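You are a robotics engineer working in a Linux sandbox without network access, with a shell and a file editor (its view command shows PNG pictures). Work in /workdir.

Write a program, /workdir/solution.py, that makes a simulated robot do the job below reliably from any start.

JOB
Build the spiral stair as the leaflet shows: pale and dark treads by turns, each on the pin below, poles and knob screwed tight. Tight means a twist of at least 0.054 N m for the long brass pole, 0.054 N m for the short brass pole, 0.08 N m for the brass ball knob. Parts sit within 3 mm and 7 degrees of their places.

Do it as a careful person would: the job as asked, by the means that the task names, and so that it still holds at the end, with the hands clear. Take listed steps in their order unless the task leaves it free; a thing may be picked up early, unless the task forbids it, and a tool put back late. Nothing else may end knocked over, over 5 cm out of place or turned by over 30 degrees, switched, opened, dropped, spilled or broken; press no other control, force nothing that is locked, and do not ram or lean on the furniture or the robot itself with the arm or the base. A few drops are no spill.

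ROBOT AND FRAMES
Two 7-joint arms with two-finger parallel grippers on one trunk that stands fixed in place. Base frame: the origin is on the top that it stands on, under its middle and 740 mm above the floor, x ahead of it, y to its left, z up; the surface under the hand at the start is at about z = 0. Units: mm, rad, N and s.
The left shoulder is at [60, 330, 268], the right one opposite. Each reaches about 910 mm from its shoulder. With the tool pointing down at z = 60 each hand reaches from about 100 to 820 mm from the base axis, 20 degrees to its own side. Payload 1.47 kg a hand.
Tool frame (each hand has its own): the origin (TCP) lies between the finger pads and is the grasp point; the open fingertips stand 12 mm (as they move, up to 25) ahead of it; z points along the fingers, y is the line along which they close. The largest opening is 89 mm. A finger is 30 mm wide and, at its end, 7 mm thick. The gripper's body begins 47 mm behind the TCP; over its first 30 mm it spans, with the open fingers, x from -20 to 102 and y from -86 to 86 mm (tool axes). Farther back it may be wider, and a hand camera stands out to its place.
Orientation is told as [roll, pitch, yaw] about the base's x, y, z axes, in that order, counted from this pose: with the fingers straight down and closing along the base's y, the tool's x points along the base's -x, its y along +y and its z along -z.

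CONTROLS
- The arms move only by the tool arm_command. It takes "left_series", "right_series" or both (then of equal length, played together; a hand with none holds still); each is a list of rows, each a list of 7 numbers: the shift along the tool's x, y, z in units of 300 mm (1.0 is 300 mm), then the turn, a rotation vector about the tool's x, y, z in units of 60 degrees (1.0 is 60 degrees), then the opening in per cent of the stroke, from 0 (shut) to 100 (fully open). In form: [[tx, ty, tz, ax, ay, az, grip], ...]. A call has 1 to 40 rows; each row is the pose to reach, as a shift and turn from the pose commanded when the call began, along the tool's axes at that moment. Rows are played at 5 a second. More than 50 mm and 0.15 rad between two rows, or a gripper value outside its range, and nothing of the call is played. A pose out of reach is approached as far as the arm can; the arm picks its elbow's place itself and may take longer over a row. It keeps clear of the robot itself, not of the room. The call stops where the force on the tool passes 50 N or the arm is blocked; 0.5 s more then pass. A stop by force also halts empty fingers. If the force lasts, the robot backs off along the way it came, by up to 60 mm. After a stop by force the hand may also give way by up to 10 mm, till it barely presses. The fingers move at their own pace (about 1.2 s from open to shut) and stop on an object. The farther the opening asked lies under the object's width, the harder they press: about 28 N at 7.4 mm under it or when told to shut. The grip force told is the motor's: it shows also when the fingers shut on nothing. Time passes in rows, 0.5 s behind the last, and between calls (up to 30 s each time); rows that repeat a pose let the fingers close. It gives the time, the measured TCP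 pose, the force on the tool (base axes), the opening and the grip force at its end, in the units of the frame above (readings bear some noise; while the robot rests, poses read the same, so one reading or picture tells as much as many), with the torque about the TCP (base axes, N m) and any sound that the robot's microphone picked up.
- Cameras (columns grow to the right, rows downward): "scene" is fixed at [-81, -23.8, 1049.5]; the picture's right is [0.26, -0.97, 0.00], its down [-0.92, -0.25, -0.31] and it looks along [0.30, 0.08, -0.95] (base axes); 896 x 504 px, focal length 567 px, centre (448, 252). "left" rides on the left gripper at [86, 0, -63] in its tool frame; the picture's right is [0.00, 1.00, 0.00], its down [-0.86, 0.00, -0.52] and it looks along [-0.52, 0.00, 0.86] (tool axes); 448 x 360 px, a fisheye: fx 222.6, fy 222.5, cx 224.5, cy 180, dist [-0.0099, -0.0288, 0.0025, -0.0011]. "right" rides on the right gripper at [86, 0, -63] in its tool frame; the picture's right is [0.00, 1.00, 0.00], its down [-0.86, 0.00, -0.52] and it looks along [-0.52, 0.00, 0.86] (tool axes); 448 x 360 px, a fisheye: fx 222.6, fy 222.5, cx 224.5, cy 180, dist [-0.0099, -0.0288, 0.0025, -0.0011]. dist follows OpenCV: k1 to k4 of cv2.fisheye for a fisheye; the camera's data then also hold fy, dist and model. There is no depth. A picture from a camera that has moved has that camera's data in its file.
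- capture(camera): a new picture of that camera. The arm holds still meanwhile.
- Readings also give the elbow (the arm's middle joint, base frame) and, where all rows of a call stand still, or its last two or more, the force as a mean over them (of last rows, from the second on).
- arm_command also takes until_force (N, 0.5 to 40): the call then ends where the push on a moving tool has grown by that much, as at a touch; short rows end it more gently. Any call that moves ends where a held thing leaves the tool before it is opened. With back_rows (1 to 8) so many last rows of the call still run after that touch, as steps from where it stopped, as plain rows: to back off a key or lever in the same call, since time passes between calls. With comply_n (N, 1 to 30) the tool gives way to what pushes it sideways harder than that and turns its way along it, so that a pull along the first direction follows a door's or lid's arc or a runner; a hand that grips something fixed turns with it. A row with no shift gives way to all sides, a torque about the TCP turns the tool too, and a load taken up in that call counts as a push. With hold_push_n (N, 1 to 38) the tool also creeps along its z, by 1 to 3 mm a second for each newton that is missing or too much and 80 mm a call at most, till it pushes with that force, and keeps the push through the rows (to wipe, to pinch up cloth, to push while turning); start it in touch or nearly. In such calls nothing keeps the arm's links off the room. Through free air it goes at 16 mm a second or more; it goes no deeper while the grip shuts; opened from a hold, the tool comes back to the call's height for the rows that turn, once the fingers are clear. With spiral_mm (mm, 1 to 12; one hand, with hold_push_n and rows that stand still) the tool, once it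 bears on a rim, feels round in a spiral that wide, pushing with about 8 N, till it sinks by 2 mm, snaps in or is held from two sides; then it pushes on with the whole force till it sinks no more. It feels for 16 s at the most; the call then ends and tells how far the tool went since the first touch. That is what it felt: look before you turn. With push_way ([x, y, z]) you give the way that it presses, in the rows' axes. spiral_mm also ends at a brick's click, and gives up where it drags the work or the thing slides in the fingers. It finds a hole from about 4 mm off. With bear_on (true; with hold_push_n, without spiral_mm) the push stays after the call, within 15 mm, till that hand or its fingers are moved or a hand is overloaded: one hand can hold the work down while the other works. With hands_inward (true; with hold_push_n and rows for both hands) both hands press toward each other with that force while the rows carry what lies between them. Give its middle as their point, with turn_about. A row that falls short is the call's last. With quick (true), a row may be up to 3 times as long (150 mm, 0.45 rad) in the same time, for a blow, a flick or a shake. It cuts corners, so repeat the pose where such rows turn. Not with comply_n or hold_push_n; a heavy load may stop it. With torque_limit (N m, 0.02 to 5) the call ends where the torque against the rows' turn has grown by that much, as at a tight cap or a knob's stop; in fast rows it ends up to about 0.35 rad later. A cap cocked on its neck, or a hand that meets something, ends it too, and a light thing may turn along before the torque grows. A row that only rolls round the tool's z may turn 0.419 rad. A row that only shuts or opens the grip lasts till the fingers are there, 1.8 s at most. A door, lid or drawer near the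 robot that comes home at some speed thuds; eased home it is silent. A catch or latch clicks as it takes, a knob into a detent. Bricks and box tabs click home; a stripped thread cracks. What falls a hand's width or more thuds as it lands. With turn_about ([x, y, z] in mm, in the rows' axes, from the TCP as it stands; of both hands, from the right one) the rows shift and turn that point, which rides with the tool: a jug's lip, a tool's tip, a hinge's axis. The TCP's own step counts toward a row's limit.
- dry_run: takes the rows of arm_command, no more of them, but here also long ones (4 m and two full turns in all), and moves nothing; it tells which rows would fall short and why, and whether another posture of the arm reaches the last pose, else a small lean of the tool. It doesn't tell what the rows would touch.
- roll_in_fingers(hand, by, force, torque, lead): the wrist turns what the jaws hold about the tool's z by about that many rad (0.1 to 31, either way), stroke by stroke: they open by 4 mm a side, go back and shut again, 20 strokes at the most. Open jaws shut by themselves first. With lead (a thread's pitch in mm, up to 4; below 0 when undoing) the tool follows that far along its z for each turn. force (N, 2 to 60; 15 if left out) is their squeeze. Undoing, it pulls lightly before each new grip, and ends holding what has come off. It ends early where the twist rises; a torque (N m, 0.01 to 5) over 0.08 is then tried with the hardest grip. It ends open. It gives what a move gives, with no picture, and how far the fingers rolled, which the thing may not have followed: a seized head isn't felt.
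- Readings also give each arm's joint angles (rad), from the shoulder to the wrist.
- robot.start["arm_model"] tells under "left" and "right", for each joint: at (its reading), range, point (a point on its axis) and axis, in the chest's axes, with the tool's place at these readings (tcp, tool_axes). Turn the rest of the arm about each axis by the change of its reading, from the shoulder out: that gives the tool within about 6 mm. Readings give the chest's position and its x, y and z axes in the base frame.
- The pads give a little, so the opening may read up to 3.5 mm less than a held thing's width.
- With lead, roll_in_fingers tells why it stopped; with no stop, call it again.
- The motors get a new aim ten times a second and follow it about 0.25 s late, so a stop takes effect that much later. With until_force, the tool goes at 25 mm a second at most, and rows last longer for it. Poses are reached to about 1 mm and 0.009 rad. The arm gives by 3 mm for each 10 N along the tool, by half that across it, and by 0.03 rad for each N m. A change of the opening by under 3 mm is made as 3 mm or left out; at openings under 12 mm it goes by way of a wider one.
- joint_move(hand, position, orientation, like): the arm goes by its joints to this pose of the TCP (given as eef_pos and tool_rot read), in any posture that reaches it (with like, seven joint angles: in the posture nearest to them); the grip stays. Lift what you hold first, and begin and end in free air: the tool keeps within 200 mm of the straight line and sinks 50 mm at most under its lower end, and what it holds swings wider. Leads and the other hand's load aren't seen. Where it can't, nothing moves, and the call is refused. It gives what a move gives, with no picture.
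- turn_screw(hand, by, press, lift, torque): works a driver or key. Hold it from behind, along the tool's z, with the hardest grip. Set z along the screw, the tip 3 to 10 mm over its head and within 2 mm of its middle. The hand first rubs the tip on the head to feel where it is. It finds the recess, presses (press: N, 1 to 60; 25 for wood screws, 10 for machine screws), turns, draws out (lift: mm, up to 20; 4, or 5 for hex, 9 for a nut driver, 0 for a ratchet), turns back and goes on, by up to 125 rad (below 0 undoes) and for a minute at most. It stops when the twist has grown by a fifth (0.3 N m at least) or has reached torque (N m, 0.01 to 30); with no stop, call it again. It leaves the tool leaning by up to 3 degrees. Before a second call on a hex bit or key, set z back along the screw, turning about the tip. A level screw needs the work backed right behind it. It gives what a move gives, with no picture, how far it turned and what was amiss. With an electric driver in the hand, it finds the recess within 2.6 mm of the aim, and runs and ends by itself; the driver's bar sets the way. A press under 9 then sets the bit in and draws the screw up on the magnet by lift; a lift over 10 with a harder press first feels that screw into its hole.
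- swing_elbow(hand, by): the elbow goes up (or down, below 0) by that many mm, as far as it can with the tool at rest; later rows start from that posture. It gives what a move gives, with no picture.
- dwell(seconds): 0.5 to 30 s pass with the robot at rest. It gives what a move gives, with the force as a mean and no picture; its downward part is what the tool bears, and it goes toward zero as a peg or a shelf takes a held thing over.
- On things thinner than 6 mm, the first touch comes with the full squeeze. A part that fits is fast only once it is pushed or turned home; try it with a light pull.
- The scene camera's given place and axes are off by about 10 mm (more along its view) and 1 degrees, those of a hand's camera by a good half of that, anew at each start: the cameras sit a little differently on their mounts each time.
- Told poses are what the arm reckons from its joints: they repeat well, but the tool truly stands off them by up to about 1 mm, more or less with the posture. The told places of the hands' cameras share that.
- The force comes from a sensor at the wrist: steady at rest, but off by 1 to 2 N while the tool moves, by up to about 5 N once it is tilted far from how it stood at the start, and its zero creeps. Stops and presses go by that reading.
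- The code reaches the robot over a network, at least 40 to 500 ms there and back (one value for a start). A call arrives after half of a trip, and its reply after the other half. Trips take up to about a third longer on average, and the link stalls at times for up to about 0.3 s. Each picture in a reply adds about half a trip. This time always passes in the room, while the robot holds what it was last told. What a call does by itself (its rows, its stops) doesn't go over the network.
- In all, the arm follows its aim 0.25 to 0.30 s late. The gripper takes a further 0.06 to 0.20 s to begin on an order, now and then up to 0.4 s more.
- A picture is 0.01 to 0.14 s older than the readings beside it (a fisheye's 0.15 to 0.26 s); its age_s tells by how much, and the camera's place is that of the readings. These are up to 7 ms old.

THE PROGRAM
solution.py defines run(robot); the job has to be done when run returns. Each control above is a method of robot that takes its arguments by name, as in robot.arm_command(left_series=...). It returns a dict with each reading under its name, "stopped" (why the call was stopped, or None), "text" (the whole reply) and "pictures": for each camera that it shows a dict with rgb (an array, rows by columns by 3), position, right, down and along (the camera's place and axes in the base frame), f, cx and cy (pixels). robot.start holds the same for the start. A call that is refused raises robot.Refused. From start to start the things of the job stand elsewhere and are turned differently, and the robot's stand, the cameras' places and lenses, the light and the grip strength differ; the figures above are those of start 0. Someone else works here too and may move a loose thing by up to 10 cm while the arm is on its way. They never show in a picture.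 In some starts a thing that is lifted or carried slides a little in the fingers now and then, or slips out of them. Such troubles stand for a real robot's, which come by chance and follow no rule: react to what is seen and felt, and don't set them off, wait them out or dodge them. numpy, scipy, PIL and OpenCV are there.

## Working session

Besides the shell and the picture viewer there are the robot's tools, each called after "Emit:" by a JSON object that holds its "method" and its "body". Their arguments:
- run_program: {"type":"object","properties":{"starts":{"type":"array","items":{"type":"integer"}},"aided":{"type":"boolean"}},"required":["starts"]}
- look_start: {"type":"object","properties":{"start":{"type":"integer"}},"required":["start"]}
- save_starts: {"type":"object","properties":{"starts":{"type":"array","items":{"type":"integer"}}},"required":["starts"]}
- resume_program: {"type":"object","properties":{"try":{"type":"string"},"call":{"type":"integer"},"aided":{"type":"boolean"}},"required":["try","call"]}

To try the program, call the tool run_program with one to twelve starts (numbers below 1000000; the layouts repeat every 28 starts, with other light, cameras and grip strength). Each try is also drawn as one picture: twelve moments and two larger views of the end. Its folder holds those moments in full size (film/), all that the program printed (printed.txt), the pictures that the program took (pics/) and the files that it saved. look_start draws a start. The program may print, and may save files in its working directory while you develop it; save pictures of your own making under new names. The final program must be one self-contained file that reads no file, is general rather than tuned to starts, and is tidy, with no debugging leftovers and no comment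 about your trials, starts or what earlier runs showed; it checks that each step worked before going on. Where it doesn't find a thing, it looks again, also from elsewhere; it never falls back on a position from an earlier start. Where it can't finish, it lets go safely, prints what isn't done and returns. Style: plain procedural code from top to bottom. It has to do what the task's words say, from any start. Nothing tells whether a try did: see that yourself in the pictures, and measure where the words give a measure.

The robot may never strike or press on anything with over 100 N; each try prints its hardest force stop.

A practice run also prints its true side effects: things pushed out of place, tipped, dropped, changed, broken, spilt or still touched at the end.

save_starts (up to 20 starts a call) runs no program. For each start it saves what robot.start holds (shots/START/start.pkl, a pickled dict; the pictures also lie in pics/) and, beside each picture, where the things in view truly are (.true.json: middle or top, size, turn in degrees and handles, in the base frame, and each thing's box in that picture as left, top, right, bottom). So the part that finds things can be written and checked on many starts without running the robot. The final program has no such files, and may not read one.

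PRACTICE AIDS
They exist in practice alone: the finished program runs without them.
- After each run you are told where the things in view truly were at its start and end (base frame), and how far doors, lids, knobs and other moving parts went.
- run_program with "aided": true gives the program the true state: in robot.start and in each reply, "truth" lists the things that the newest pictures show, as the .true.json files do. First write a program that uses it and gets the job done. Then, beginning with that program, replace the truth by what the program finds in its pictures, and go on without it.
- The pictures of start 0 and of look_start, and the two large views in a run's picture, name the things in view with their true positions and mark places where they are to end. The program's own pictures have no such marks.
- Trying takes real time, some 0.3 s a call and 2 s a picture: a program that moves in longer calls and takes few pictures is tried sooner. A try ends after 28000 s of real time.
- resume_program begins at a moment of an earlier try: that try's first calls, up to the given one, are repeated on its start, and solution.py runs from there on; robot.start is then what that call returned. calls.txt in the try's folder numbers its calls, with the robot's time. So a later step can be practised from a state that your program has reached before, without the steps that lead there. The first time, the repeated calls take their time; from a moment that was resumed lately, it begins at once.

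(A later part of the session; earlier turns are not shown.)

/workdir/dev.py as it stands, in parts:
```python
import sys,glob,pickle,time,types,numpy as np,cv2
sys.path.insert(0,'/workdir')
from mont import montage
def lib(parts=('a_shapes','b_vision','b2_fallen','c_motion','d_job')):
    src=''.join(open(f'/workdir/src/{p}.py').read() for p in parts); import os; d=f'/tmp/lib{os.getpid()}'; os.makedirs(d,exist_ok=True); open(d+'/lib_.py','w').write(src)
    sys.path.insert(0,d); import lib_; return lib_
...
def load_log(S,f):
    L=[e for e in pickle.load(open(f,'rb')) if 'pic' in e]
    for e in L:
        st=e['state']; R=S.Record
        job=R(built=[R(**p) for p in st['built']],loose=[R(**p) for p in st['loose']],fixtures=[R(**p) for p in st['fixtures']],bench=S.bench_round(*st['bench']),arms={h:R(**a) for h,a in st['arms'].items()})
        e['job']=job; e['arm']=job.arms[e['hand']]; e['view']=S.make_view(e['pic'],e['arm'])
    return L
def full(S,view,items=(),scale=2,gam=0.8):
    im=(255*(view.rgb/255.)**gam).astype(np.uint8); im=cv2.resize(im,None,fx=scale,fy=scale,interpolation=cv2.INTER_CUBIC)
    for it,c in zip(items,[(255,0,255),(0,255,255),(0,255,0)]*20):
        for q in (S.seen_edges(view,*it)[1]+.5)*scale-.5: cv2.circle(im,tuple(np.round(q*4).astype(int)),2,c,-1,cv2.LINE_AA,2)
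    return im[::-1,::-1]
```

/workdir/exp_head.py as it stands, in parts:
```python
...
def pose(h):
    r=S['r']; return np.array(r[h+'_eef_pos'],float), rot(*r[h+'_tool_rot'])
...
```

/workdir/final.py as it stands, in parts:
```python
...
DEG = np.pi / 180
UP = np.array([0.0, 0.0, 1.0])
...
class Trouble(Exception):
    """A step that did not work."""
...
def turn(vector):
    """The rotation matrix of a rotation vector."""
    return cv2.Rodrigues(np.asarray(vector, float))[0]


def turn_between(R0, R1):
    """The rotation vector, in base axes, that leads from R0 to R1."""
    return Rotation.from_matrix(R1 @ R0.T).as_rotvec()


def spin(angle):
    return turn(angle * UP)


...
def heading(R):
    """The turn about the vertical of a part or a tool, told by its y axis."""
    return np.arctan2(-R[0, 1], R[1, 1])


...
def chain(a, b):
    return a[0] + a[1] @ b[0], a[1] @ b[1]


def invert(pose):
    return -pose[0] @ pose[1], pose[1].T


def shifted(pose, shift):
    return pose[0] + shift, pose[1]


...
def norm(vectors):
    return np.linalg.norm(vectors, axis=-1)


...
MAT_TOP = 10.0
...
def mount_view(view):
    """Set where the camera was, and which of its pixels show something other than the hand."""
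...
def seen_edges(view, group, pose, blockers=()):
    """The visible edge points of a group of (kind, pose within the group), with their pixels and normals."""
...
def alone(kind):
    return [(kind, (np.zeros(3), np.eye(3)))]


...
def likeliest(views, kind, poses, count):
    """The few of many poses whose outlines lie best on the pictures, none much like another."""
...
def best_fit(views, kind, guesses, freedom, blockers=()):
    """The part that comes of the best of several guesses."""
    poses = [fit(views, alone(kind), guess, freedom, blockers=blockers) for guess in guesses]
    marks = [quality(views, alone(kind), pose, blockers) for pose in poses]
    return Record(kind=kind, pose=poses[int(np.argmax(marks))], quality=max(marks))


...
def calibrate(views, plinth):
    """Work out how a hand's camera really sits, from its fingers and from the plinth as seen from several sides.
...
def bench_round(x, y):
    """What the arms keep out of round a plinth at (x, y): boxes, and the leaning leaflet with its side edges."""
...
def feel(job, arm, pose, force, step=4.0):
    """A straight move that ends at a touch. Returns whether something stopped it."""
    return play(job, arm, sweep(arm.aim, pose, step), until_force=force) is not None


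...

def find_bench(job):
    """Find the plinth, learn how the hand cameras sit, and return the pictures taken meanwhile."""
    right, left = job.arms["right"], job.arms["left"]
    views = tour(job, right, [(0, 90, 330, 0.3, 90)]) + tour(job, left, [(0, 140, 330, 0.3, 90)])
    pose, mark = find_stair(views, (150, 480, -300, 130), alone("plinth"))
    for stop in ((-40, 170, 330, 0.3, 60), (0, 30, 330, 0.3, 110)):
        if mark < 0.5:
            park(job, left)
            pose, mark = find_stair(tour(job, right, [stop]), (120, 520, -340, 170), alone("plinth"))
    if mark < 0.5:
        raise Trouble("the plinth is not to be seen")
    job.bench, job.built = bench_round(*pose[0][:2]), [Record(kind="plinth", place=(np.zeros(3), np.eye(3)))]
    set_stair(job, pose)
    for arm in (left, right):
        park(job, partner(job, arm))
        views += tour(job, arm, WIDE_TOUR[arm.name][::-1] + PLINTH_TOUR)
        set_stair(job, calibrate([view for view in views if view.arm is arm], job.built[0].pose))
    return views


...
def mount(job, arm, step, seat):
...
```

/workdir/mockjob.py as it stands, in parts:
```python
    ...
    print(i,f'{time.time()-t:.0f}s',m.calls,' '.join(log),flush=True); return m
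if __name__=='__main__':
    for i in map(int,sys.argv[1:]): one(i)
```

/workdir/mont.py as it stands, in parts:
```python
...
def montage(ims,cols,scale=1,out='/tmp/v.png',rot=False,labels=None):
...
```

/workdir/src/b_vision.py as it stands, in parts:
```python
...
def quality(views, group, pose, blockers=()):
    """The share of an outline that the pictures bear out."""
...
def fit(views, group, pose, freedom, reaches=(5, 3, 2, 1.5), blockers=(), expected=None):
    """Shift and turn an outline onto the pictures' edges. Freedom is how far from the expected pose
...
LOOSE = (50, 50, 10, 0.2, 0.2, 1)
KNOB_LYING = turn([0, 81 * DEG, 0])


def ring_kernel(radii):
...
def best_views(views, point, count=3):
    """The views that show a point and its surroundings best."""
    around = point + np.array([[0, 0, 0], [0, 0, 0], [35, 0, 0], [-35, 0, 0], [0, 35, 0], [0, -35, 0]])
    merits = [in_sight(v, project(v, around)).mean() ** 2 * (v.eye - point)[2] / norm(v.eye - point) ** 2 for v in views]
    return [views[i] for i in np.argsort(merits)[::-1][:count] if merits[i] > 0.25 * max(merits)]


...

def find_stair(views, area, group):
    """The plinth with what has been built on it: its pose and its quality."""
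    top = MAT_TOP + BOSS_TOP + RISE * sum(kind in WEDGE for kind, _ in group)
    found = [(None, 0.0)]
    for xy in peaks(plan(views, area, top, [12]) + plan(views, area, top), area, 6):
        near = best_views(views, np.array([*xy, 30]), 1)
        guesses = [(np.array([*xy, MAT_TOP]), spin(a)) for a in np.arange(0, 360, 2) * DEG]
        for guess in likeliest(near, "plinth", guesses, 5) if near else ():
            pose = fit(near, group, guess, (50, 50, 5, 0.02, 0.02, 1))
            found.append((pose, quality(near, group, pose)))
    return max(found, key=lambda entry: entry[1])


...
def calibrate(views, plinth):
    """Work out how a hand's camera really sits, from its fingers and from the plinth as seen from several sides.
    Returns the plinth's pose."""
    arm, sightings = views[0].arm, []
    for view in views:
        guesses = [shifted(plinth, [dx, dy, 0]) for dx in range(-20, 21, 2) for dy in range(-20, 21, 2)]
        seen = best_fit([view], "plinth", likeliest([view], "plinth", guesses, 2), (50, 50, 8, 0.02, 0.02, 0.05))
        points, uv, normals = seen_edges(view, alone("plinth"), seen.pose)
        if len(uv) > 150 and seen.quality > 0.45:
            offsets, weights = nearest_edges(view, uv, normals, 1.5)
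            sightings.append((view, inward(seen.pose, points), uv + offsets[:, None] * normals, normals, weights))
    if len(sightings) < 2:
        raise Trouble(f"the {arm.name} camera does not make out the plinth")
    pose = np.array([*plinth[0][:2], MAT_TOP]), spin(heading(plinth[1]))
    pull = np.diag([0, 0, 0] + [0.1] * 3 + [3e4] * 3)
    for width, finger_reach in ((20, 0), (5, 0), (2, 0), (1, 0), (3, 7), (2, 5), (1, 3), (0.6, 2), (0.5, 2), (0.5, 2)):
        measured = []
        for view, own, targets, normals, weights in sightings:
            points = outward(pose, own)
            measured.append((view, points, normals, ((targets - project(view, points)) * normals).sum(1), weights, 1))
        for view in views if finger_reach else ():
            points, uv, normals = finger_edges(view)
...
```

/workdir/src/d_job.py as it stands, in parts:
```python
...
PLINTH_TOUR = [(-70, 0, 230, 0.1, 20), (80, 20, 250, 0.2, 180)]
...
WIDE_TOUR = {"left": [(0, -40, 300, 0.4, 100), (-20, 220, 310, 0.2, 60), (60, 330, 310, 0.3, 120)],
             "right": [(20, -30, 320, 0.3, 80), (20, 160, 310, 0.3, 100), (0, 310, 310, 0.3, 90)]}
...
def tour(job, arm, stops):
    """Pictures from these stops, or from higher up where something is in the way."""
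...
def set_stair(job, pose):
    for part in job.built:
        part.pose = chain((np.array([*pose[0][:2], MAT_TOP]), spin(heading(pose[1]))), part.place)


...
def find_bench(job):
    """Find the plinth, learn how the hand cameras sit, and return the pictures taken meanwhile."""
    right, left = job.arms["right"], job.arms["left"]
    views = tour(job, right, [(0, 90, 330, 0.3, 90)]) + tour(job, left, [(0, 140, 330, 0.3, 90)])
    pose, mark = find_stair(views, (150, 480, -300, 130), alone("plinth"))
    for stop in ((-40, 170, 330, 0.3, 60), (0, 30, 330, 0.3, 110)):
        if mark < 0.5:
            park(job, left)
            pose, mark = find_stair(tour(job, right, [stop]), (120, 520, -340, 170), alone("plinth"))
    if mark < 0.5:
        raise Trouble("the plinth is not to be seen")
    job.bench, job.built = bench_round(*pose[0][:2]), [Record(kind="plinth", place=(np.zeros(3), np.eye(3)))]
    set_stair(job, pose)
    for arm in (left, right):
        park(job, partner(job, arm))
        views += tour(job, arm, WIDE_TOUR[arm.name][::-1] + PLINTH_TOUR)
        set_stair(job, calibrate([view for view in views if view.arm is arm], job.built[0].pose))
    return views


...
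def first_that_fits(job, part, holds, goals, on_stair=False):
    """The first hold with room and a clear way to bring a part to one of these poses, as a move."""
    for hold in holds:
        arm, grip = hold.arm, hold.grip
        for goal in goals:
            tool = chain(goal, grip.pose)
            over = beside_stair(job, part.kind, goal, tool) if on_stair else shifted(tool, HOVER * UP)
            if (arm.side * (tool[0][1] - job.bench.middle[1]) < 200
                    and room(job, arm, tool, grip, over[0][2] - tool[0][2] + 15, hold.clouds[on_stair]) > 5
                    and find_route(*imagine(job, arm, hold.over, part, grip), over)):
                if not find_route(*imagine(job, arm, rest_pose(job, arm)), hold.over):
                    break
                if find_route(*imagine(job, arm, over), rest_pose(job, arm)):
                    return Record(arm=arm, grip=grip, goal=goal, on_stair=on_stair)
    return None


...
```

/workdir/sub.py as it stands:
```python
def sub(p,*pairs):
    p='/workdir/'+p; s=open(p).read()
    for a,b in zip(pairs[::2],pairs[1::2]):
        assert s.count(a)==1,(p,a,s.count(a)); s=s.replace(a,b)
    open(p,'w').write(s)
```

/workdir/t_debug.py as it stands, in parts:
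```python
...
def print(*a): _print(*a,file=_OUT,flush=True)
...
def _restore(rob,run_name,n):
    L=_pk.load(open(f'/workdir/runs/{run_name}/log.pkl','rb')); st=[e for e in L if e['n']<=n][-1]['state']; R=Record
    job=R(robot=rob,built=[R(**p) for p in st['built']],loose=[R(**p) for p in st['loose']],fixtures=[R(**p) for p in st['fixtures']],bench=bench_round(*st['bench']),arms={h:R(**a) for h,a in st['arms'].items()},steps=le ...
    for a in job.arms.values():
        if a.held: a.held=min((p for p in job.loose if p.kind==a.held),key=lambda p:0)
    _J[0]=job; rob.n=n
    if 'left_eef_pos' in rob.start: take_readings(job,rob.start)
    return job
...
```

```bash
cd /workdir; cat > cal.py <<'E'
import sys; sys.path.insert(0,'/workdir')
from dev import *
S=lib(); from lib_ import *
import glob,os
def first(f):
    c=f.replace('log.pkl','cal.pkl')
    if not os.path.exists(c):
        L=pickle.load(open(f,'rb')); pickle.dump([e for e in L if 'pic' in e and 'find_bench' in e['where']],open(c,'wb'))
    return load_log(S,c)
if __name__=='__main__':
  for f in sorted(sum([glob.glob(f'runs/{a}*/log.pkl') for a in sys.argv[1:]],[])):
    L=first(f); s=f.split('/')[1]
    for h in ('left','right'):
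        E=[e for e in L if e['hand']==h]
        if len(E)<2: continue
        pl=E[-1]['job'].built[0].pose; qs=[]
        for e in E:
            view=e['view']
            guesses = [shifted(pl, [dx, dy, 0]) for dx in range(-20, 21, 2) for dy in range(-20, 21, 2)]
            seen = best_fit([view], "plinth", likeliest([view], "plinth", guesses, 2), (50, 50, 8, 0.02, 0.02, 0.05))
            n=len(seen_edges(view, alone("plinth"), seen.pose)[1])
            if n>150: qs.append(f"{seen.quality:.2f}")
        s+=f"  {h[0]}: "+' '.join(qs)
    print(s,flush=True)
E
python cal.py 036 034 032 031
```

```text
031_start42  l: 0.78 0.61 0.68 0.55  r: 0.78 0.82 0.72 0.70 0.59
031_start44  l: 0.85 0.86 0.80 0.89 0.83  r: 0.77 0.84 0.71 0.71 0.74
031_start47  l: 0.83 0.78 0.81 0.72  r: 0.77 0.81 0.69 0.73 0.59
031_start48  l: 0.83 0.77 0.81 0.77  r: 0.81 0.85 0.80 0.75 0.77 0.77
031_start49  l: 0.76 0.77 0.77  r: 0.82 0.86 0.75 0.77 0.81
031_start50  l: 0.77 0.83 0.82  r: 0.84 0.89 0.80 0.83 0.63
031_start51  l: 0.85 0.87 0.77 0.80 0.55  r: 0.73 0.82 0.70 0.73 0.56
031_start52  l: 0.86 0.78 0.81 0.76  r: 0.81 0.89 0.80 0.81 0.82
031_start53  l: 0.74 0.77 0.58  r: 0.82 0.88 0.78 0.79 0.79
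031_start54  l: 0.84 0.77 0.77 0.72  r: 0.77 0.85 0.76 0.79 0.78
032_start28  l: 0.79 0.69 0.73 0.62  r: 0.83 0.87 0.79 0.78 0.80
032_start29  l: 0.88 0.75 0.82 0.55  r: 0.80 0.88 0.79 0.81 0.80
032_start30  l: 0.84 0.88 0.72 0.74 0.78  r: 0.82 0.88 0.77 0.78 0.78
032_start33  l: 0.77 0.78 0.76  r: 0.77 0.85 0.72 0.73 0.78
032_start36  l: 0.83 0.85 0.72 0.77 0.49  r: 0.80 0.86 0.73 0.76 0.78
032_start39  l: 0.90 0.75 0.81 0.55  r: 0.81 0.87 0.76 0.78 0.80
032_start59  l: 0.78 0.79 0.78  r: 0.83 0.88 0.77 0.80 0.81
032_start60  l: 0.74 0.80 0.69  r: 0.85 0.89 0.78 0.80 0.79
032_start62  l: 0.83 0.69 0.74 0.71  r: 0.81 0.88 0.76 0.80 0.79
032_start63  l: 0.86 0.75 0.79 0.60  r: 0.81 0.89 0.80 0.81 0.60
032_start65  l: 0.86 0.74 0.81 0.75  r: 0.82 0.87 0.77 0.80 0.78
032_start66  l: 0.80 0.75 0.78 0.69  r: 0.81 0.87 0.78 0.80 0.61
034_start29  l: 0.88 0.75 0.82 0.54  r: 0.80 0.88 0.79 0.80 0.83
034_start33  l: 0.77 0.79 0.76  r: 0.79 0.84 0.72 0.73 0.77
034_start57  l: 0.73 0.77 0.60  r: 0.81 0.86 0.76 0.78 0.80
034_start58  l: 0.85 0.69 0.75 0.71  r: 0.75 0.82 0.71 0.72 0.58
034_start61  l: 0.76 0.83 0.80  r: 0.82 0.87 0.75 0.78 0.61
034_start68  l: 0.68 0.76 0.58  r: 0.80 0.87 0.73 0.76 0.56
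034_start69  l: 0.89 0.72 0.78 0.65  r: 0.79 0.86 0.77 0.76 0.59
034_start71  l: 0.82 0.75 0.80 0.59  r: 0.83 0.86 0.77 0.76 0.62
034_start72  l: 0.80 0.84 0.74 0.77 0.55  r: 0.76 0.81 0.73 0.72 0.59
034_start73  l: 0.87 0.89 0.76 0.84 0.59  r: 0.75 0.82 0.71 0.76 0.62
034_start74  l: 0.83 0.76 0.81 0.74  r: 0.83 0.88 0.79 0.81 0.83
034_start83  l: 0.83 0.76 0.81 0.75  r: 0.83 0.84 0.76 0.77 0.78
036_start105  l: 0.70 0.31 0.27
036_start108  l: 0.82 0.65 0.66 0.64  r: 0.81 0.89 0.80 0.83 0.79
```

```bash
cd /workdir; cat > /tmp/c1.py <<'E'
import sys; sys.path.insert(0,'/workdir')
from cal import *
L=first('runs/036_start105/log.pkl'); pl=L[-1]['job'].built[0].pose; print(pl[0],heading(pl[1])/DEG)
ims=[]
for e in [L[0]]+L[-3:]:
    view=e['view']
    guesses = [shifted(pl, [dx, dy, 0]) for dx in range(-20, 21, 2) for dy in range(-20, 21, 2)]
    g=likeliest([view], "plinth", guesses, 2)
    seen = best_fit([view], "plinth", g, (50, 50, 8, 0.02, 0.02, 0.05))
    print([x[0].round(1) for x in g],seen.pose[0].round(1),heading(seen.pose[1])/DEG,seen.quality)
    ims.append(np.ascontiguousarray(full(S,view,[(alone('plinth'),seen.pose),(alone('plinth'),pl)])))
montage(ims,2,0.9)
E
python /tmp/c1.py
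```

```text
[322.2994551  -84.15463555  10.        ] -0.23586677617675
[array([322.3, -84.2,  10. ]), array([328.3, -84.2,  10. ])] [322.3 -84.2  -1.1] -0.2246490292436606 0.8215108842495276
[array([324.3, -72.2,  10. ]), array([324.3, -80.2,  10. ])] [327.2 -78.9  23.8] -0.0916454040299382 0.7010305320227694
[array([318.3, -88.2,  10. ]), array([330.3, -88.2,  10. ])] [319.4 -87.1  11.5] -0.23347989050817974 0.31122271952227776
[array([318.3, -82.2,  10. ]), array([318.3, -72.2,  10. ])] [322.  -80.2  15.8] 1.0039237893326887 0.2651574971749851
```

View /tmp/v.png

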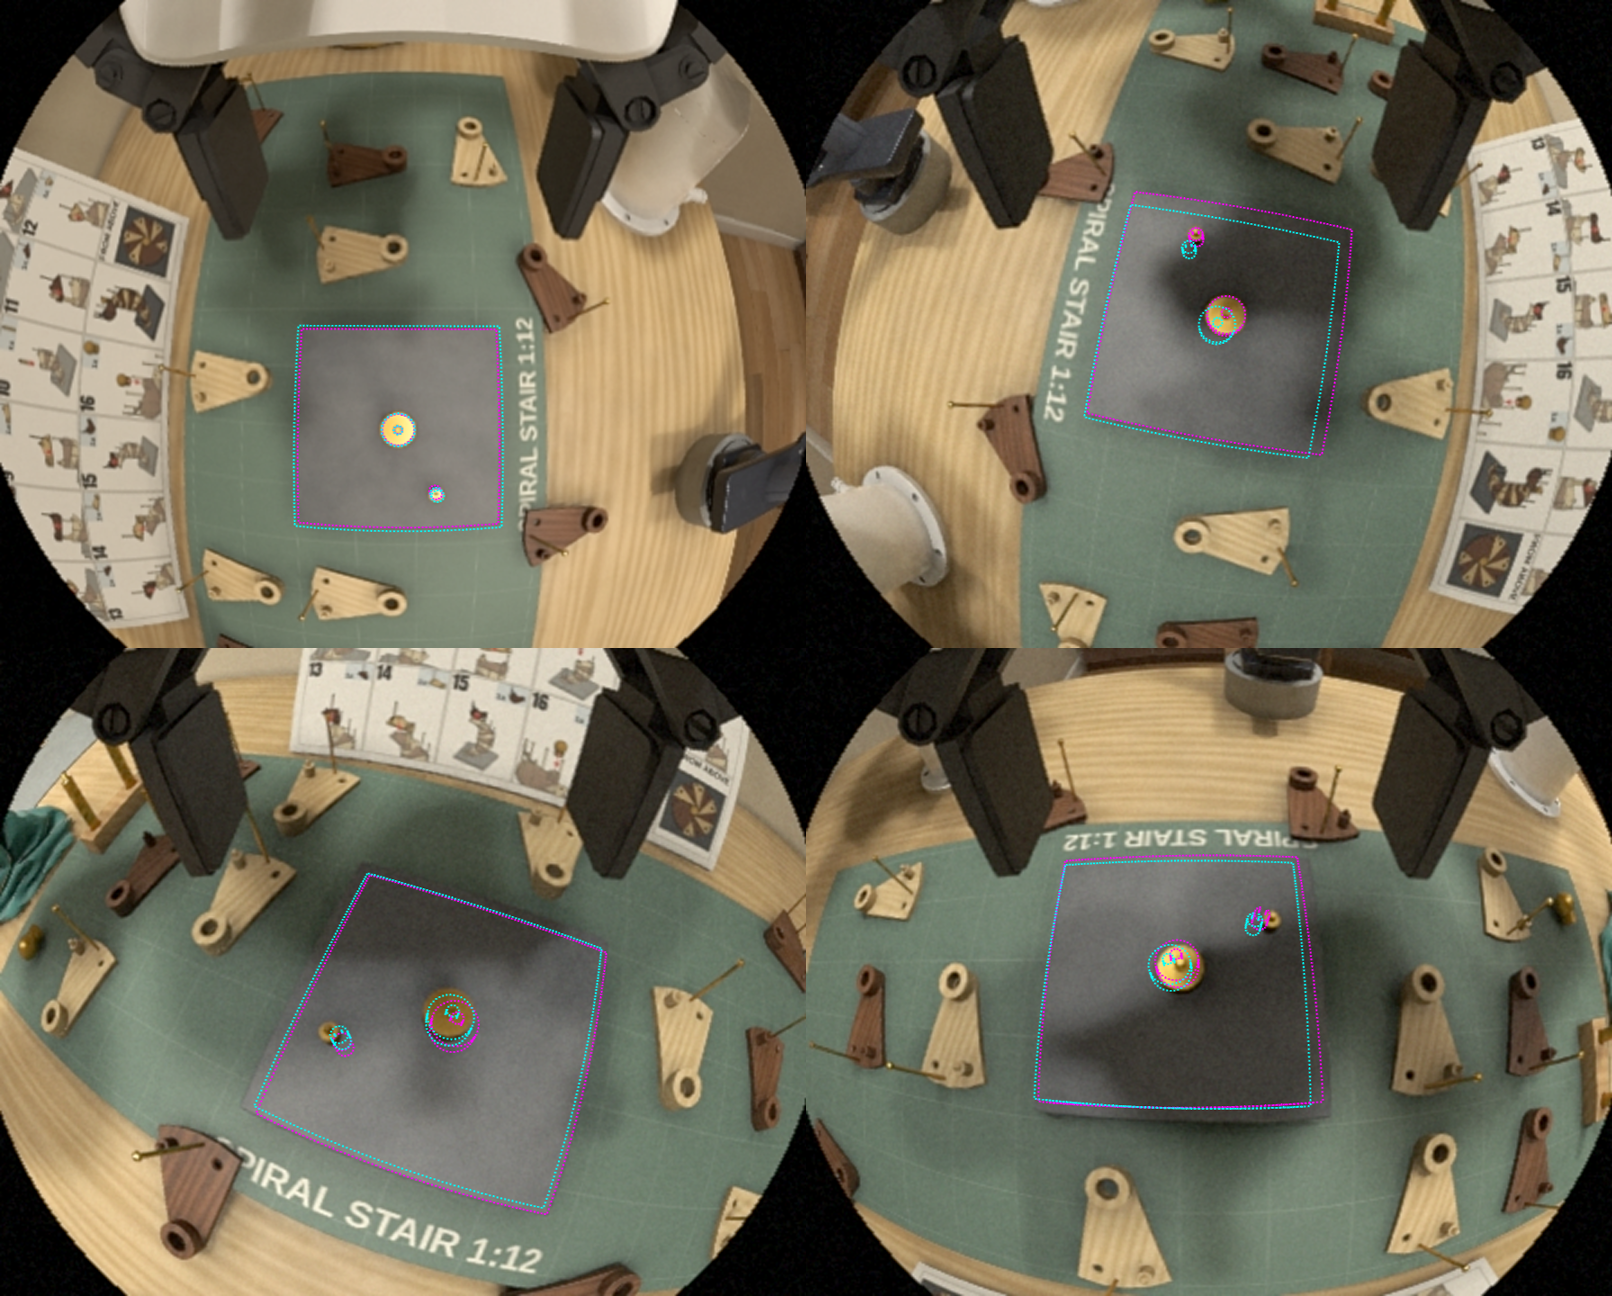

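```bash
cd /workdir; cat > /tmp/c2.py <<'E'
import sys; sys.path.insert(0,'/workdir')
from cal import *
np.set_printoptions(suppress=True,linewidth=200)
for f in sorted(sum([glob.glob(f'runs/{a}*/log.pkl') for a in ('036','034','032','031')],[])):
    L=first(f); s=f.split('/')[1]; out=''
    for h in ('left','right'):
        E=[e for e in L if e['hand']==h]
        if len(E)<2: continue
        pl=E[-1]['job'].built[0].pose; arm=Record(name=h,mount=np.zeros(6)); V=[]
        for e in E: e['view'].arm=arm; mount_view(e['view']); V.append(e['view'])
        try: p=calibrate(V,pl); out+=f" {h[0]} {arm.mount[:3].round(1)} {(arm.mount[3:]/DEG).round(1)} p{p[0][:2].round(1)}"
        except Trouble as t: out+=' FAIL'
    print(s,out,flush=True)
L=first('runs/036_start105/log.pkl'); pl=L[-1]['job'].built[0].pose
for e in L[-3:]:
    view=e['view']
    guesses = [shifted(pl, [dx, dy, dz]) for dx in range(-20, 21, 2) for dy in range(-20, 21, 2) for dz in range(-20,21,4)]
    t=time.time(); g=likeliest([view], "plinth", guesses, 2)
    seen = best_fit([view], "plinth", g, (50, 50, 20, 0.02, 0.02, 0.05))
    print([x[0].round(1) for x in g],seen.pose[0].round(1),heading(seen.pose[1])/DEG,seen.quality,view.eye.round(),time.time()-t)
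E
python /tmp/c2.py
```

```text
031_start42  l [ 1.  -0.4 -2.3] [ 0.3  0.5 -0.5] p[325.  -79.4] r [-1.8  8.4  0.6] [-0.4  0.5  0.2] p[326.1 -79.1]
031_start44  l [ 1.5 -9.2 -1.2] [-0.5  0.2 -0.1] p[326.  -79.6] r [ 2.5 -4.8 -0.3] [-0.5  0.2  0.2] p[323.9 -79.6]
031_start47  l [ 7.6  2.9 -0.1] [-0.2 -0.2  0.2] p[326.   19.5] r [ 5.9  4.8 -8.6] [0.5 0.2 0. ] p[323.4  20. ]
031_start48  l [-2.6 -0.9 13.6] [ 0.1  0.8 -0.2] p[324.3  19.9] r [-4.5 -1.2 16.5] [-1.   0.2  0.2] p[325.2  19.6]
031_start49  l [-2.   0.4  0.1] [-0.4  0.8  0.2] p[324.9 -79.1] r [3.5 3.6 9.1] [-0.2  0.3 -0.5] p[325.3 -80.6]
031_start50  l [-2.4  2.3 -2.6] [-0.3  0.7 -0.5] p[323.7 -80.5] r [ 0.2 -2.9 -2. ] [-0.2  0.3  0.5] p[325.3 -80.8]
031_start51  l [  3.3  -0.8 -16.2] [-1.2 -0.4  0.1] p[325.6 -80.1] r [ 6.1  3.1 -7.2] [-0.4  0.2 -0.1] p[324.8 -80.6]
031_start52  l [ 3.  -0.7 -1.1] [-0.1 -0.1 -0.6] p[325.9 -30.3] r [ 2.9 -1.6 11.1] [0.2 0.2 0.2] p[324.3 -28. ]
031_start53  l [1.1 5.6 1.4] [ 0.3  1.  -0.6] p[324.3 -79.9] r [-4.1  4.5  8.7] [-0.1  0.3  0.1] p[326.2 -79.8]
031_start54  l [ 8.8 -2.2  0.3] [-0.  -0.4 -0. ] p[326.1 -30.6] r [3.1 5.4 2.2] [-0.   0.2 -0.2] p[324.1 -29.5]
032_start28  l [-7.   3.7 15.3] [-0.2  0.1 -0.6] p[325.9  18.8] r [-1.9  2.3 -2.8] [ 0.4 -0.5  0.1] p[324.7  21.7]
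032_start29  l [ -1.   -5.8 -14.6] [-0.1  0.1 -0.1] p[ 325.2 -129.9] r [ 2.4 -0.7  5.4] [-0.6  0.6 -0.1] p[ 324.7 -130.3]
032_start30  l [ 3.4 -4.9 -2. ] [ 0.1  0.1 -0.3] p[325.8 -79.2] r [ 5.2  0.5 -2.6] [-0.2 -0.4 -0.3] p[324.2 -79.9]
032_start33  l [ 0.4 -4.1  9. ] [ 0.5  0.9 -0. ] p[ 324.9 -179.2] r [ 5.3  1.7 -2.3] [ 0.1  0.1 -0. ] p[ 326.  -179.5]
032_start36  l [  3.1  -1.  -13.7] [0.  0.3 0.2] p[325.9 -79.1] r [5.  1.8 2.8] [0.3 0.3 0.1] p[323.7 -79.5]
032_start39  l [-2.  -2.2 -6. ] [-1.   0.2  0.3] p[275.1 -28.9] r [ 0.3 -6.8  7.8] [-0.   0.1 -0.5] p[274.6 -29.7]
032_start59  l [ 3.1  3.1 12.3] [0.2 0.3 0.1] p[325.7 -81.7] r [ 1.6  6.6 12.2] [ 0.2  0.4 -0. ] p[324.5 -79. ]
032_start60  l [-4.   7.9 15.9] [0.4 0.2 0.4] p[325.5 -80.5] r [-6.4  3.3  6.9] [0.3 0.8 0.1] p[325.5 -78.7]
032_start62  l [ 1.4 -0.2  8.6] [-0.2  0.2  0. ] p[324.8  19.7] r [-1.6  1.3  1.8] [-0.3  0.3 -0.3] p[326.2  21.3]
032_start63  l [-1.1  4.7 -3. ] [-0.2  0.8  0.3] p[324.8 -29.7] r [ 1.   0.3 -7.1] [-1.1 -0.1  0. ] p[325. -31.]
032_start65  l [ 2.5 -0.2 -2.2] [ 0.6 -0.6 -0.6] p[325.9 -79.4] r [0.  4.5 4.7] [ 0.1  0.2 -0.5] p[323.2 -80. ]
032_start66  l [-0.9 -3.  -6.6] [-0.   0.5 -0.3] p[323.7  20.7] r [1.6 0.8 0.7] [-0.9  0.3  0.2] p[324.8  19.5]
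034_start29  l [ -0.8  -6.2 -14.7] [-0.2  0.1 -0.1] p[ 325.2 -129.9] r [ 2.4 -0.5  5.3] [-0.5  0.7 -0.1] p[ 324.6 -130.2]
034_start33  l [ 0.7 -4.2  8.9] [0.4 0.9 0. ] p[ 324.9 -179.2] r [ 5.1  1.9 -2.4] [ 0.2  0.1 -0. ] p[ 326.  -179.4]
034_start57  l [-6.2  4.9  1.8] [ 0.1 -0.1  0.4] p[ 324.9 -130.3] r [-2.8  1.6 10. ] [0.1 0.2 0.1] p[ 326.  -129.8]
034_start58  l [-0.  -4.8  4.3] [ 0.1 -0.2  0.3] p[326.4 -80.2] r [ -4.3  -3.4 -11.8] [-0.1 -0.5  0.2] p[324.5 -78.9]
034_start61  l [2.4 3.  6.2] [0.3 0.2 0.3] p[ 326.1 -180.3] r [-2.1 -0.2 -2. ] [ 0.9 -0.1 -0.1] p[ 324.9 -179.3]
034_start68  l [ 2.6  1.2 -0.3] [-0.   0.7  0.3] p[324.9 -79.8] r [-3.6 -1.7 -7.7] [0.1 0.4 0. ] p[324.6 -80.3]
034_start69  l [-0.1 -3.5  8.1] [ 0.7 -0.1 -0.2] p[276.2 -30.4] r [-1.8  9.5 -1.3] [ 0.6  0.1 -0.4] p[274.9 -28.4]
034_start71  l [-2.5  0.3 -2.7] [ 0.4  0.7 -0.1] p[324.7  18.6] r [-1.7 -1.7 -2.9] [-0.6  0.5 -0.6] p[326.2  21.5]
034_start72  l [  0.1  -2.7 -10.3] [-0.1  0.2 -0.1] p[326.2 -79.8] r [-0.8 -3.4 -9. ] [-0.8  0.6 -0.1] p[325.7 -80.1]
034_start73  l [-4.8 -2.7 -3.7] [-1.2  0.4 -0.2] p[324.1 -80.4] r [ 0.1 -7.8 -5.5] [0.4 0.8 0. ] p[325.3 -80. ]
034_start74  l [1.5 2.7 5.3] [-0.1 -0.3 -0.1] p[326.6  19.3] r [12.6 -3.9  1.4] [-0.4 -0.2 -0.5] p[324.7  20.7]
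034_start83  l [ 1.5  3.3 -2.4] [ 0.2  0.  -0.6] p[326.3  20.6] r [ 1.  -5.6  9.6] [-0.9  0.5 -0.1] p[323.7  20.7]
036_start105  FAIL
036_start108  l [-2.9  7.  16.2] [-0.1  0.1  0.3] p[325.5 -30.9] r [-8.5 -0.4  1.2] [0.8 0.  0.7] p[324.9 -28.5]
[array([326.3, -80.2,  26. ]), array([326.3, -78.2,  18. ])] [327.3 -78.9  23.9] -0.09656437201112102 0.7013927875557002 [ 322. -123.  301.] 0.3796083927154541
[array([320.3, -82.2,  22. ]), array([318.3, -82.2,  30. ])] [320.2 -82.3  23.1] -0.19905630256843762 0.7622416373768668 [252. -83. 231.] 0.31832361221313477
[array([330.3, -76.2,  26. ]), array([326.3, -76.2,  22. ])] [328.9 -76.5  24.6] -0.45405659812501686 0.7408823058611544 [402. -62. 251.] 0.2811563014984131
```

```bash
cd /workdir; sed -n 330,436p runs/035_start108/calls.txt | awk '{printf "%s:%s:%s  ",$1,$2,substr($4,1,3)}'; echo; ls runs/035_start108/pics/*.png | tail -24 | xargs -n1 basename | tr '\n' ' '; python - <<'E'
import cv2,glob,numpy as np,json
fs=[f for f in sorted(glob.glob('runs/035_start108/pics/*.png'))][-20:]
ims=[cv2.imread(f)[::-1,::-1].copy() for f in fs]
for im,f in zip(ims,fs):
    cv2.putText(im,f.split('/')[-1],(5,20),0,.6,(0,255,255),2); j=json.load(open(f[:-3]+'json')); print(f[-13:],np.round(j['position']),np.round(j['along'],2))
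cv2.imwrite('/tmp/v.png',cv2.resize(np.vstack([np.hstack(ims[i:i+5]) for i in range(0,len(ims),5)]),None,fx=.8,fy=.8))
E
```

```text
330:783.9:arm  331:786.4:arm  332:788.4:arm  333:790.5:arm  334:792.9:joi  335:794.4:arm  336:794.8:cap  337:796.7:arm  338:800.9:arm  339:803.0:arm  340:805.2:arm  341:807.3:arm  342:809.7:arm  343:812.1:joi  344:814.5:joi  345:816.9:joi  346:818.4:arm  347:818.9:cap  348:821.3:arm  349:825.0:arm  350:826.6:arm  351:830.1:arm  352:831.6:arm  353:833.1:arm  354:837.0:arm  355:838.6:arm  356:840.1:arm  357:844.0:arm  358:845.5:arm  359:847.0:arm  360:850.0:arm  361:851.5:arm  362:853.0:arm  363:855.9:arm  364:857.4:arm  365:858.9:arm  366:862.5:arm  367:864.0:arm  368:865.5:arm  369:869.4:arm  370:870.9:arm  371:872.4:arm  372:877.9:arm  373:879.0:arm  374:879.5:cap  375:881.6:arm  376:884.9:arm  377:885.2:cap  378:887.8:arm  379:889.9:arm  380:890.3:cap  381:892.4:arm  382:894.4:joi  383:896.4:joi  384:898.4:joi  385:900.4:joi  386:901.9:arm  387:903.9:joi  388:905.9:joi  389:907.5:arm  390:907.9:cap  391:909.8:arm  392:913.9:arm  393:916.0:arm  394:918.3:arm  395:920.1:arm  396:922.4:arm  397:924.6:arm  398:926.9:arm  399:928.4:arm  400:929.8:joi  401:931.4:arm  402:931.8:cap  403:934.3:joi  404:935.8:arm  405:936.2:cap  406:938.7:joi  407:940.3:arm  408:940.7:cap  409:942.5:arm  410:944.7:joi  411:946.2:arm  412:946.6:cap  413:949.2:arm  414:951.8:joi  415:953.4:arm  416:953.7:cap  417:955.7:joi  418:957.3:arm  419:957.6:cap  420:959.4:arm  421:961.0:joi  422:962.5:arm  423:964.8:arm  424:967.0:joi  425:968.6:arm  426:969.0:cap  427:971.7:joi  428:974.0:arm  429:974.4:cap  430:976.5:joi  431:978.0:arm  432:978.4:cap  433:1010.1:arm  434:1012.2:joi  435:1013.8:arm  436:1016.0:joi  
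334_right.png 343_right.png 350_right.png 353_right.png 356_right.png 362_right.png 372_right.png 380_right.png 392_right.png 420_right.png 423_right.png 426_right.png 437_left.png 449_left.png 452_left.png 455_left.png 459_left.png 464_left.png 467_left.png 474_right.png 477_right.png 480_right.png 489_left.png 501_left.png 356_right.png [346. -50. 320.] [-0.04  0.03 -1.  ]
362_right.png [ 428. -199.  185.] [ 0.52  0.02 -0.85]
372_right.png [ 388. -190.  182.] [-0.26 -0.45 -0.85]
380_right.png [ 352. -235.  211.] [-0.02 -0.05 -1.  ]
392_right.png [388. -64. 320.] [-0.05  0.03 -1.  ]
420_right.png [353. -45. 275.] [-0.06  0.03 -1.  ]
423_right.png [352. -46. 268.] [-0.05  0.03 -1.  ]
426_right.png [353. -46. 336.] [-0.05  0.03 -1.  ]
/437_left.png [308. 271. 226.] [ 0.45  0.25 -0.86]
/449_left.png [313. 314. 291.] [ 0.22  0.37 -0.9 ]
/452_left.png [413. 384. 291.] [-0.04  0.24 -0.97]
/455_left.png [414. 245. 291.] [-0.04  0.24 -0.97]
/459_left.png [332. -72. 301.] [-0.02  0.14 -0.99]
/464_left.png [312. 187. 311.] [ 0.17  0.29 -0.94]
/467_left.png [392. 297. 311.] [-0.12  0.21 -0.97]
474_right.png [351.  -1. 321.] [ 0.04 -0.24 -0.97]
477_right.png [ 351. -191.  311.] [-0.04 -0.24 -0.97]
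480_right.png [ 332. -341.  311.] [ 0.   -0.24 -0.97]
/489_left.png [358. 446. 192.] [ 0.07 -0.38 -0.92]
/501_left.png [ 310. -189.  201.] [ 0.32 -0.22 -0.92]
```

View /tmp/v.png

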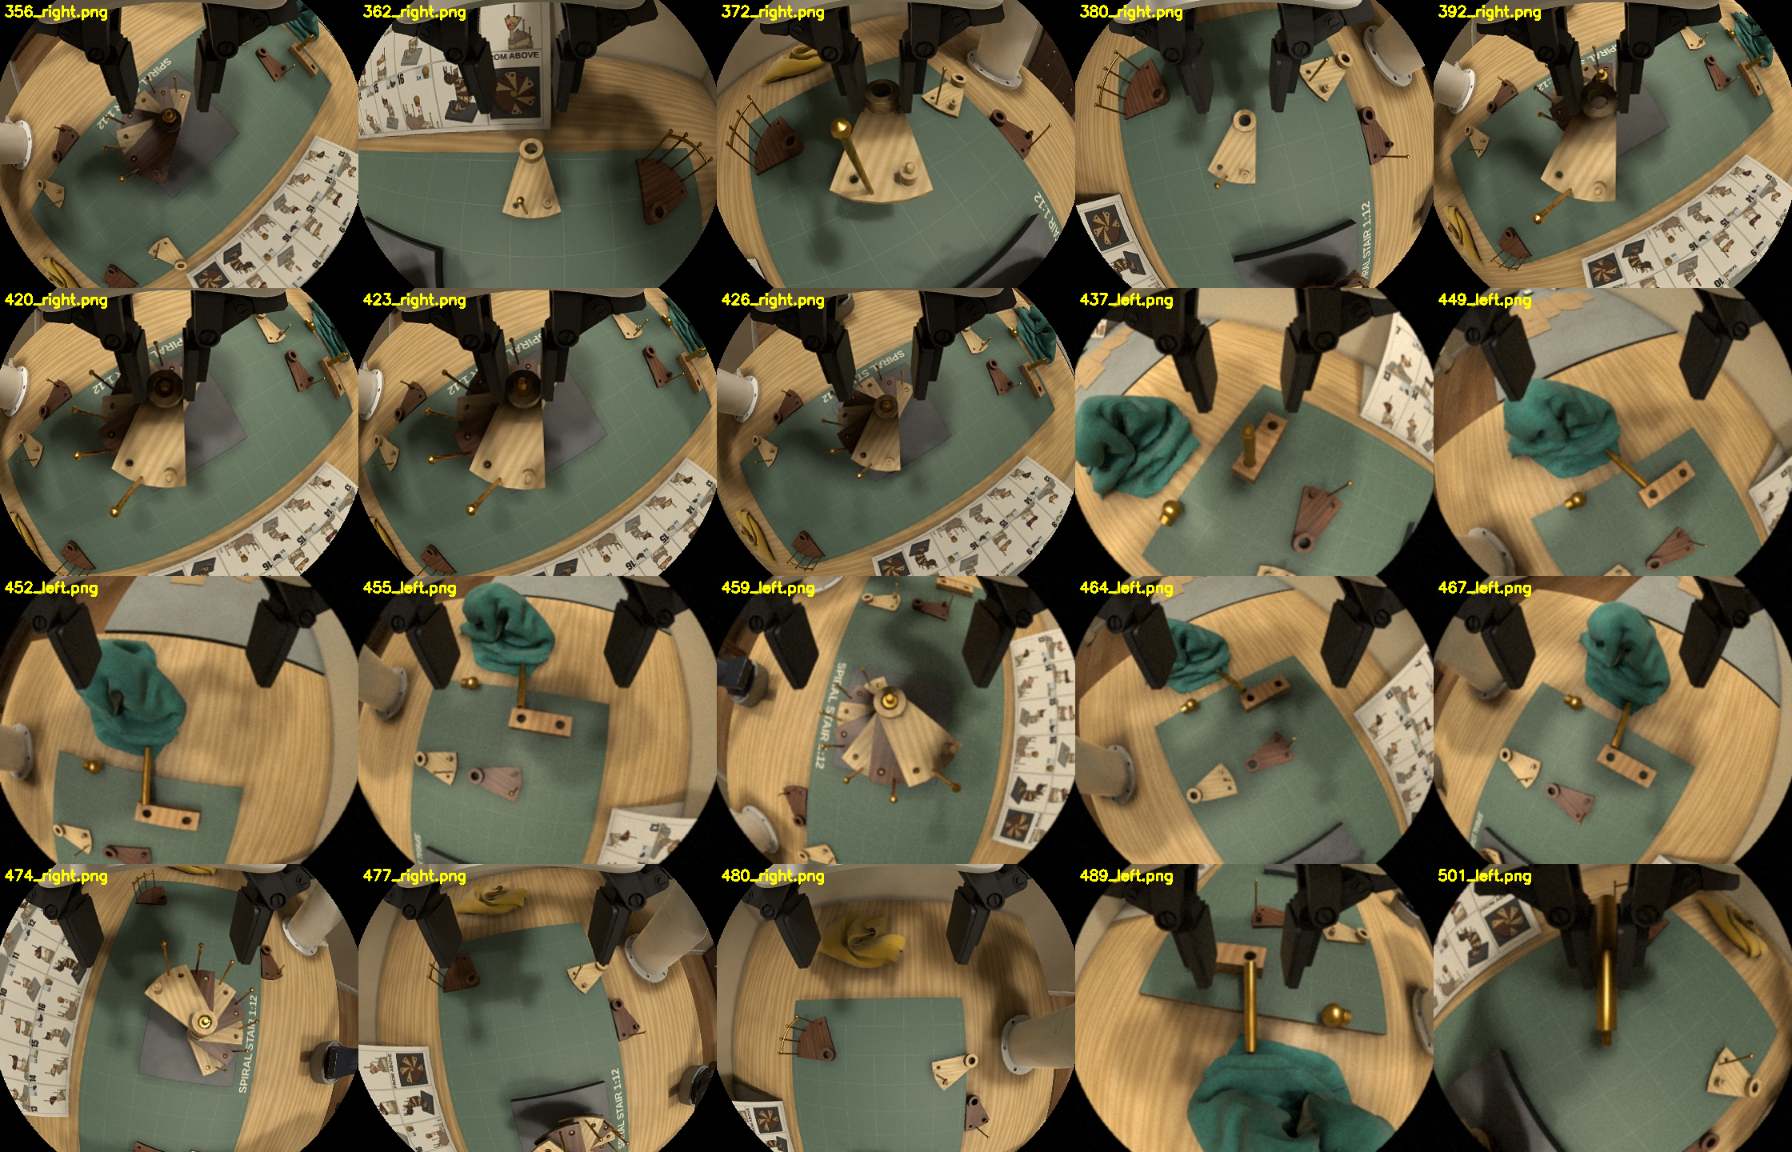

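```bash
cd /workdir; python - <<'E'
from sub import sub
sub('src/b_vision.py','''    Returns the plinth's pose."""
    arm, sightings = views[0].arm, []
    for view in views:
        guesses = [shifted(plinth, [dx, dy, 0]) for dx in range(-20, 21, 2) for dy in range(-20, 21, 2)]
        seen = best_fit([view], "plinth", likeliest([view], "plinth", guesses, 2), (50, 50, 8, 0.02, 0.02, 0.05))
''','''    Returns the plinth's pose, or None if too few of the pictures show it well."""
    arm, sightings = views[0].arm, []
    guesses = [shifted(plinth, shift) for shift in product(range(-28, 29, 2), range(-28, 29, 2), DEPTH_ERRORS)]
    for view in views:
        seen = best_fit([view], "plinth", likeliest([view], "plinth", guesses, 4), (50, 50, 8, 0.02, 0.02, 0.05))
''','''        raise Trouble(f"the {arm.name} camera does not make out the plinth")
''','''        return None
''','''def find_stair(views, area, group):
''','''def find_stair(views, area, group, depths=(0,)):
''','''        near = best_views(views, np.array([*xy, 30]), 1)
        guesses = [(np.array([*xy, MAT_TOP]), spin(a)) for a in np.arange(0, 360, 2) * DEG]
        for guess in likeliest(near, "plinth", guesses, 5) if near else ():
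            pose = fit(near, group, guess, (50, 50, 5, 0.02, 0.02, 1))
            found.append((pose, quality(near, group, pose)))
''','''        for view in best_views(views, np.array([*xy, 30]), 1):
            sight = view.eye - [*xy, top]
            guesses = [([*xy, MAT_TOP] + depth * sight / norm(sight), spin(a * DEG)) for a in range(0, 360, 2) for depth in depths]
            for guess in likeliest([view], "plinth", guesses, 5):
                pose = fit([view], group, guess, (50, 50, 5, 0.02, 0.02, 1))
                found.append((pose, quality([view], group, pose)))
''','''KNOB_LYING = turn([0, 81 * DEG, 0])
''','''KNOB_LYING = turn([0, 81 * DEG, 0])
DEPTH_ERRORS = range(-32, 33, 4)   # how far a camera may be off along its view before it is calibrated
''')
sub('src/d_job.py','''(150, 480, -300, 130), alone("plinth"))''','''(150, 480, -300, 130), alone("plinth"), DEPTH_ERRORS)''',
'''(120, 520, -340, 170), alone("plinth"))''','''(120, 520, -340, 170), alone("plinth"), DEPTH_ERRORS)''',
'''        views += tour(job, arm, WIDE_TOUR[arm.name][::-1] + PLINTH_TOUR)
        set_stair(job, calibrate([view for view in views if view.arm is arm], job.built[0].pose))
    return views
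''','''        views += tour(job, arm, WIDE_TOUR[arm.name][::-1])
        for change in ((0, 0, 0, 0, 0), (20, 40, 40, 0.1, 30), (-20, -30, 60, 0, -40)):
            views += tour(job, arm, np.array(PLINTH_TOUR) + change)
            if pose := calibrate([view for view in views if view.arm is arm], job.built[0].pose):
                break
        else:
            raise Trouble(f"the {arm.name} camera does not make out the plinth")
        job.bench = bench_round(*pose[0][:2])
        set_stair(job, pose)
    return views
''')
E
cat > cal2.py <<'E'
"""extra mount errors on logged pictures: does calibration still find the same camera?"""
import sys; sys.path.insert(0,'/workdir')
from cal import *
np.set_printoptions(suppress=True,linewidth=200)
rng=np.random.default_rng(int(sys.argv[1]))
for f in sorted(sum([glob.glob(f'runs/{a}*/log.pkl') for a in sys.argv[2:]],[])):
    L=first(f); s=f.split('/')[1]; arms={}; base={}; out=''
    for h in ('left','right'):
        arm=arms[h]=Record(name=h,mount=np.zeros(6)); E=[e for e in L if e['hand']==h]
        for e in E: e['view'].arm=arm; mount_view(e['view'])
        if len(E)<2: continue
        p=calibrate([e['view'] for e in E],E[-1]['job'].built[0].pose); base[h]=(p,[(e['view'].eye,e['view'].axes) for e in E])
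        out+=f" {h[0]} {arm.mount[:3].round(1)} {(arm.mount[3:]/DEG).round(1)} p{p[0][:2].round(1)}"
    print(s,out,flush=True)
    if len(base)<2: continue
    for rep in range(2):
        out=''
        for h in base:
            err=rng.normal(size=6)*[4,4,8.4,.5*DEG,.5*DEG,.35*DEG]*2; err=np.clip(err,-np.array([13,13,28,1.7*DEG,1.7*DEG,1.2*DEG]),np.array([13,13,28,1.7*DEG,1.7*DEG,1.2*DEG])); arms[h].mount=np.zeros(6)
            for e,true in zip([e for e in L if e['hand']==h],base[h][1]):
                e['view'].told=chain(true,invert((err[:3],turn(err[3:])))); mount_view(e['view'])
            out+=f" {h[0]}{err[:3].round()}"
        pose,mark=find_stair([e['view'] for e in L[:2]],(150,480,-300,130),alone('plinth'),DEPTH_ERRORS)
        out+=f" first {mark:.2f} {(pose[0]-base['left'][0][0]).round()} {heading(pose[1])/DEG:.1f}"; pl=(np.array([*pose[0][:2],MAT_TOP]),spin(heading(pose[1])))
        for h in base:
            E=[e for e in L if e['hand']==h]; p=calibrate([e['view'] for e in E],pl)
            if not p: out+=' FAIL'; continue
            pl=p; v=E[0]['view']; t=base[h][1][0]
            d=norm(v.eye-t[0]); a=norm(turn_between(v.axes,t[1]))/DEG; out+=f" | {d:.1f}mm {a:.2f}deg"+(' BAD' if d>1 or a>.3 else '')
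        print('     ',out,flush=True)
E
(python cal2.py 1 036 034 032 031 > /tmp/cal2.txt 2>&1 &)
cat > t_x.py <<'E'
def _run(rob):
    job=_restore(rob,'036_start108',339); arm=job.arms['left']
    for a in job.arms.values(): a.aim=a.pose
    arm.grip=45; out=[dict(q={h:a.q for h,a in job.arms.items()},pose={h:a.pose for h,a in job.arms.items()})]
    for k in range(10):
        feel(job,arm,shifted(arm.aim,25*UP),15,5); out.append(dict(q={h:a.q for h,a in job.arms.items()},pose={h:a.pose for h,a in job.arms.items()})); print(arm.pose[0],arm.q)
    _pk.dump(out,open('stuck.pkl','wb'))
E
./build.sh t_x.py
```

```text
(no output)
```

Emit:
{"method": "resume_program", "body": {"try": "035_start108", "call": 457, "aided": true}}

```text
start 108: the program ran to its end; ended at 1081 s after 10 calls; force stops 0; side effects: none; picture: runs/037_start108/film.png
truly, at the start (base frame, mm): pale maple tread middle [223.0, -296.0, 42.0], turned 7.0 degrees; dark walnut tread middle [250.0, 112.0, 42.0], turned 82.0 degrees; pale maple tread middle [361.0, -172.0, 42.0], turned -15.0 degrees; dark walnut tread middle [475.0, 188.0, 42.0], turned -160.0 degrees; pale maple tread middle [462.0, 49.0, 42.0], turned -116.0 degrees; dark walnut tread middle [169.0, -208.0, 32.0], turned 91.0 degrees; pale maple tread middle [256.0, 228.0, 42.0], turned -15.0 degrees; dark walnut tread middle [367.0, -293.0, 42.0], turned 110.0 degrees; pale maple tread middle [484.0, -208.0, 42.0], turned 165.0 degrees; dark walnut tread middle [361.0, 228.0, 42.0], turned -15.0 degrees; pale maple tread middle [367.0, 143.0, 42.0], turned 173.0 degrees; railed landing middle [473.0, -348.0, 45.0], turned -71.0 degrees; long brass pole middle [438.0, 315.0, 74.0], turned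 90.0 degrees; short brass pole middle [382.0, 315.0, 58.0], turned 90.0 degrees; brass ball knob middle [284.0, 360.0, 21.0], turned 179.0 degrees; stair leaflet middle [648.0, -11.0, 133.0], turned -89.0 degrees
truly, at the end (base frame, mm): pale maple tread middle [223.0, -296.0, 42.0], turned 7.0 degrees; dark walnut tread middle [340.0, -59.0, 156.0], turned -88.0 degrees; pale maple tread middle [296.0, -14.0, 71.0], turned 120.0 degrees; dark walnut tread middle [308.0, -58.0, 121.0], turned -148.0 degrees; pale maple tread middle [296.0, -46.0, 104.0], turned -179.0 degrees; dark walnut tread middle [169.0, -208.0, 32.0], turned 91.0 degrees; pale maple tread middle [256.0, 228.0, 42.0], turned -15.0 degrees; dark walnut tread middle [292.0, -30.0, 88.0], turned 151.0 degrees; pale maple tread middle [352.0, -47.0, 173.0], turned -58.0 degrees; dark walnut tread middle [361.0, 228.0, 42.0], turned -15.0 degrees; pale maple tread middle [324.0, -63.0, 139.0], turned -118.0 degrees; railed landing middle [473.0, -348.0, 45.0], turned -71.0 degrees; long brass pole middle [324.0, -30.0, 103.0], turned 74.0 degrees; short brass pole middle [376.0, -232.0, 16.0], turned 56.0 degrees; brass ball knob middle [284.0, 362.0, 21.0], turned 128.0 degrees; yellow duster middle [384.0, -545.0, 16.0], its own corners [[398.0, -573.0, 1.0], [309.0, -539.0, 1.0], [391.0, -596.0, 21.0], [520.0, -580.0, 1.0]], 28% lying open
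END calls 349 real 4 left 7
```

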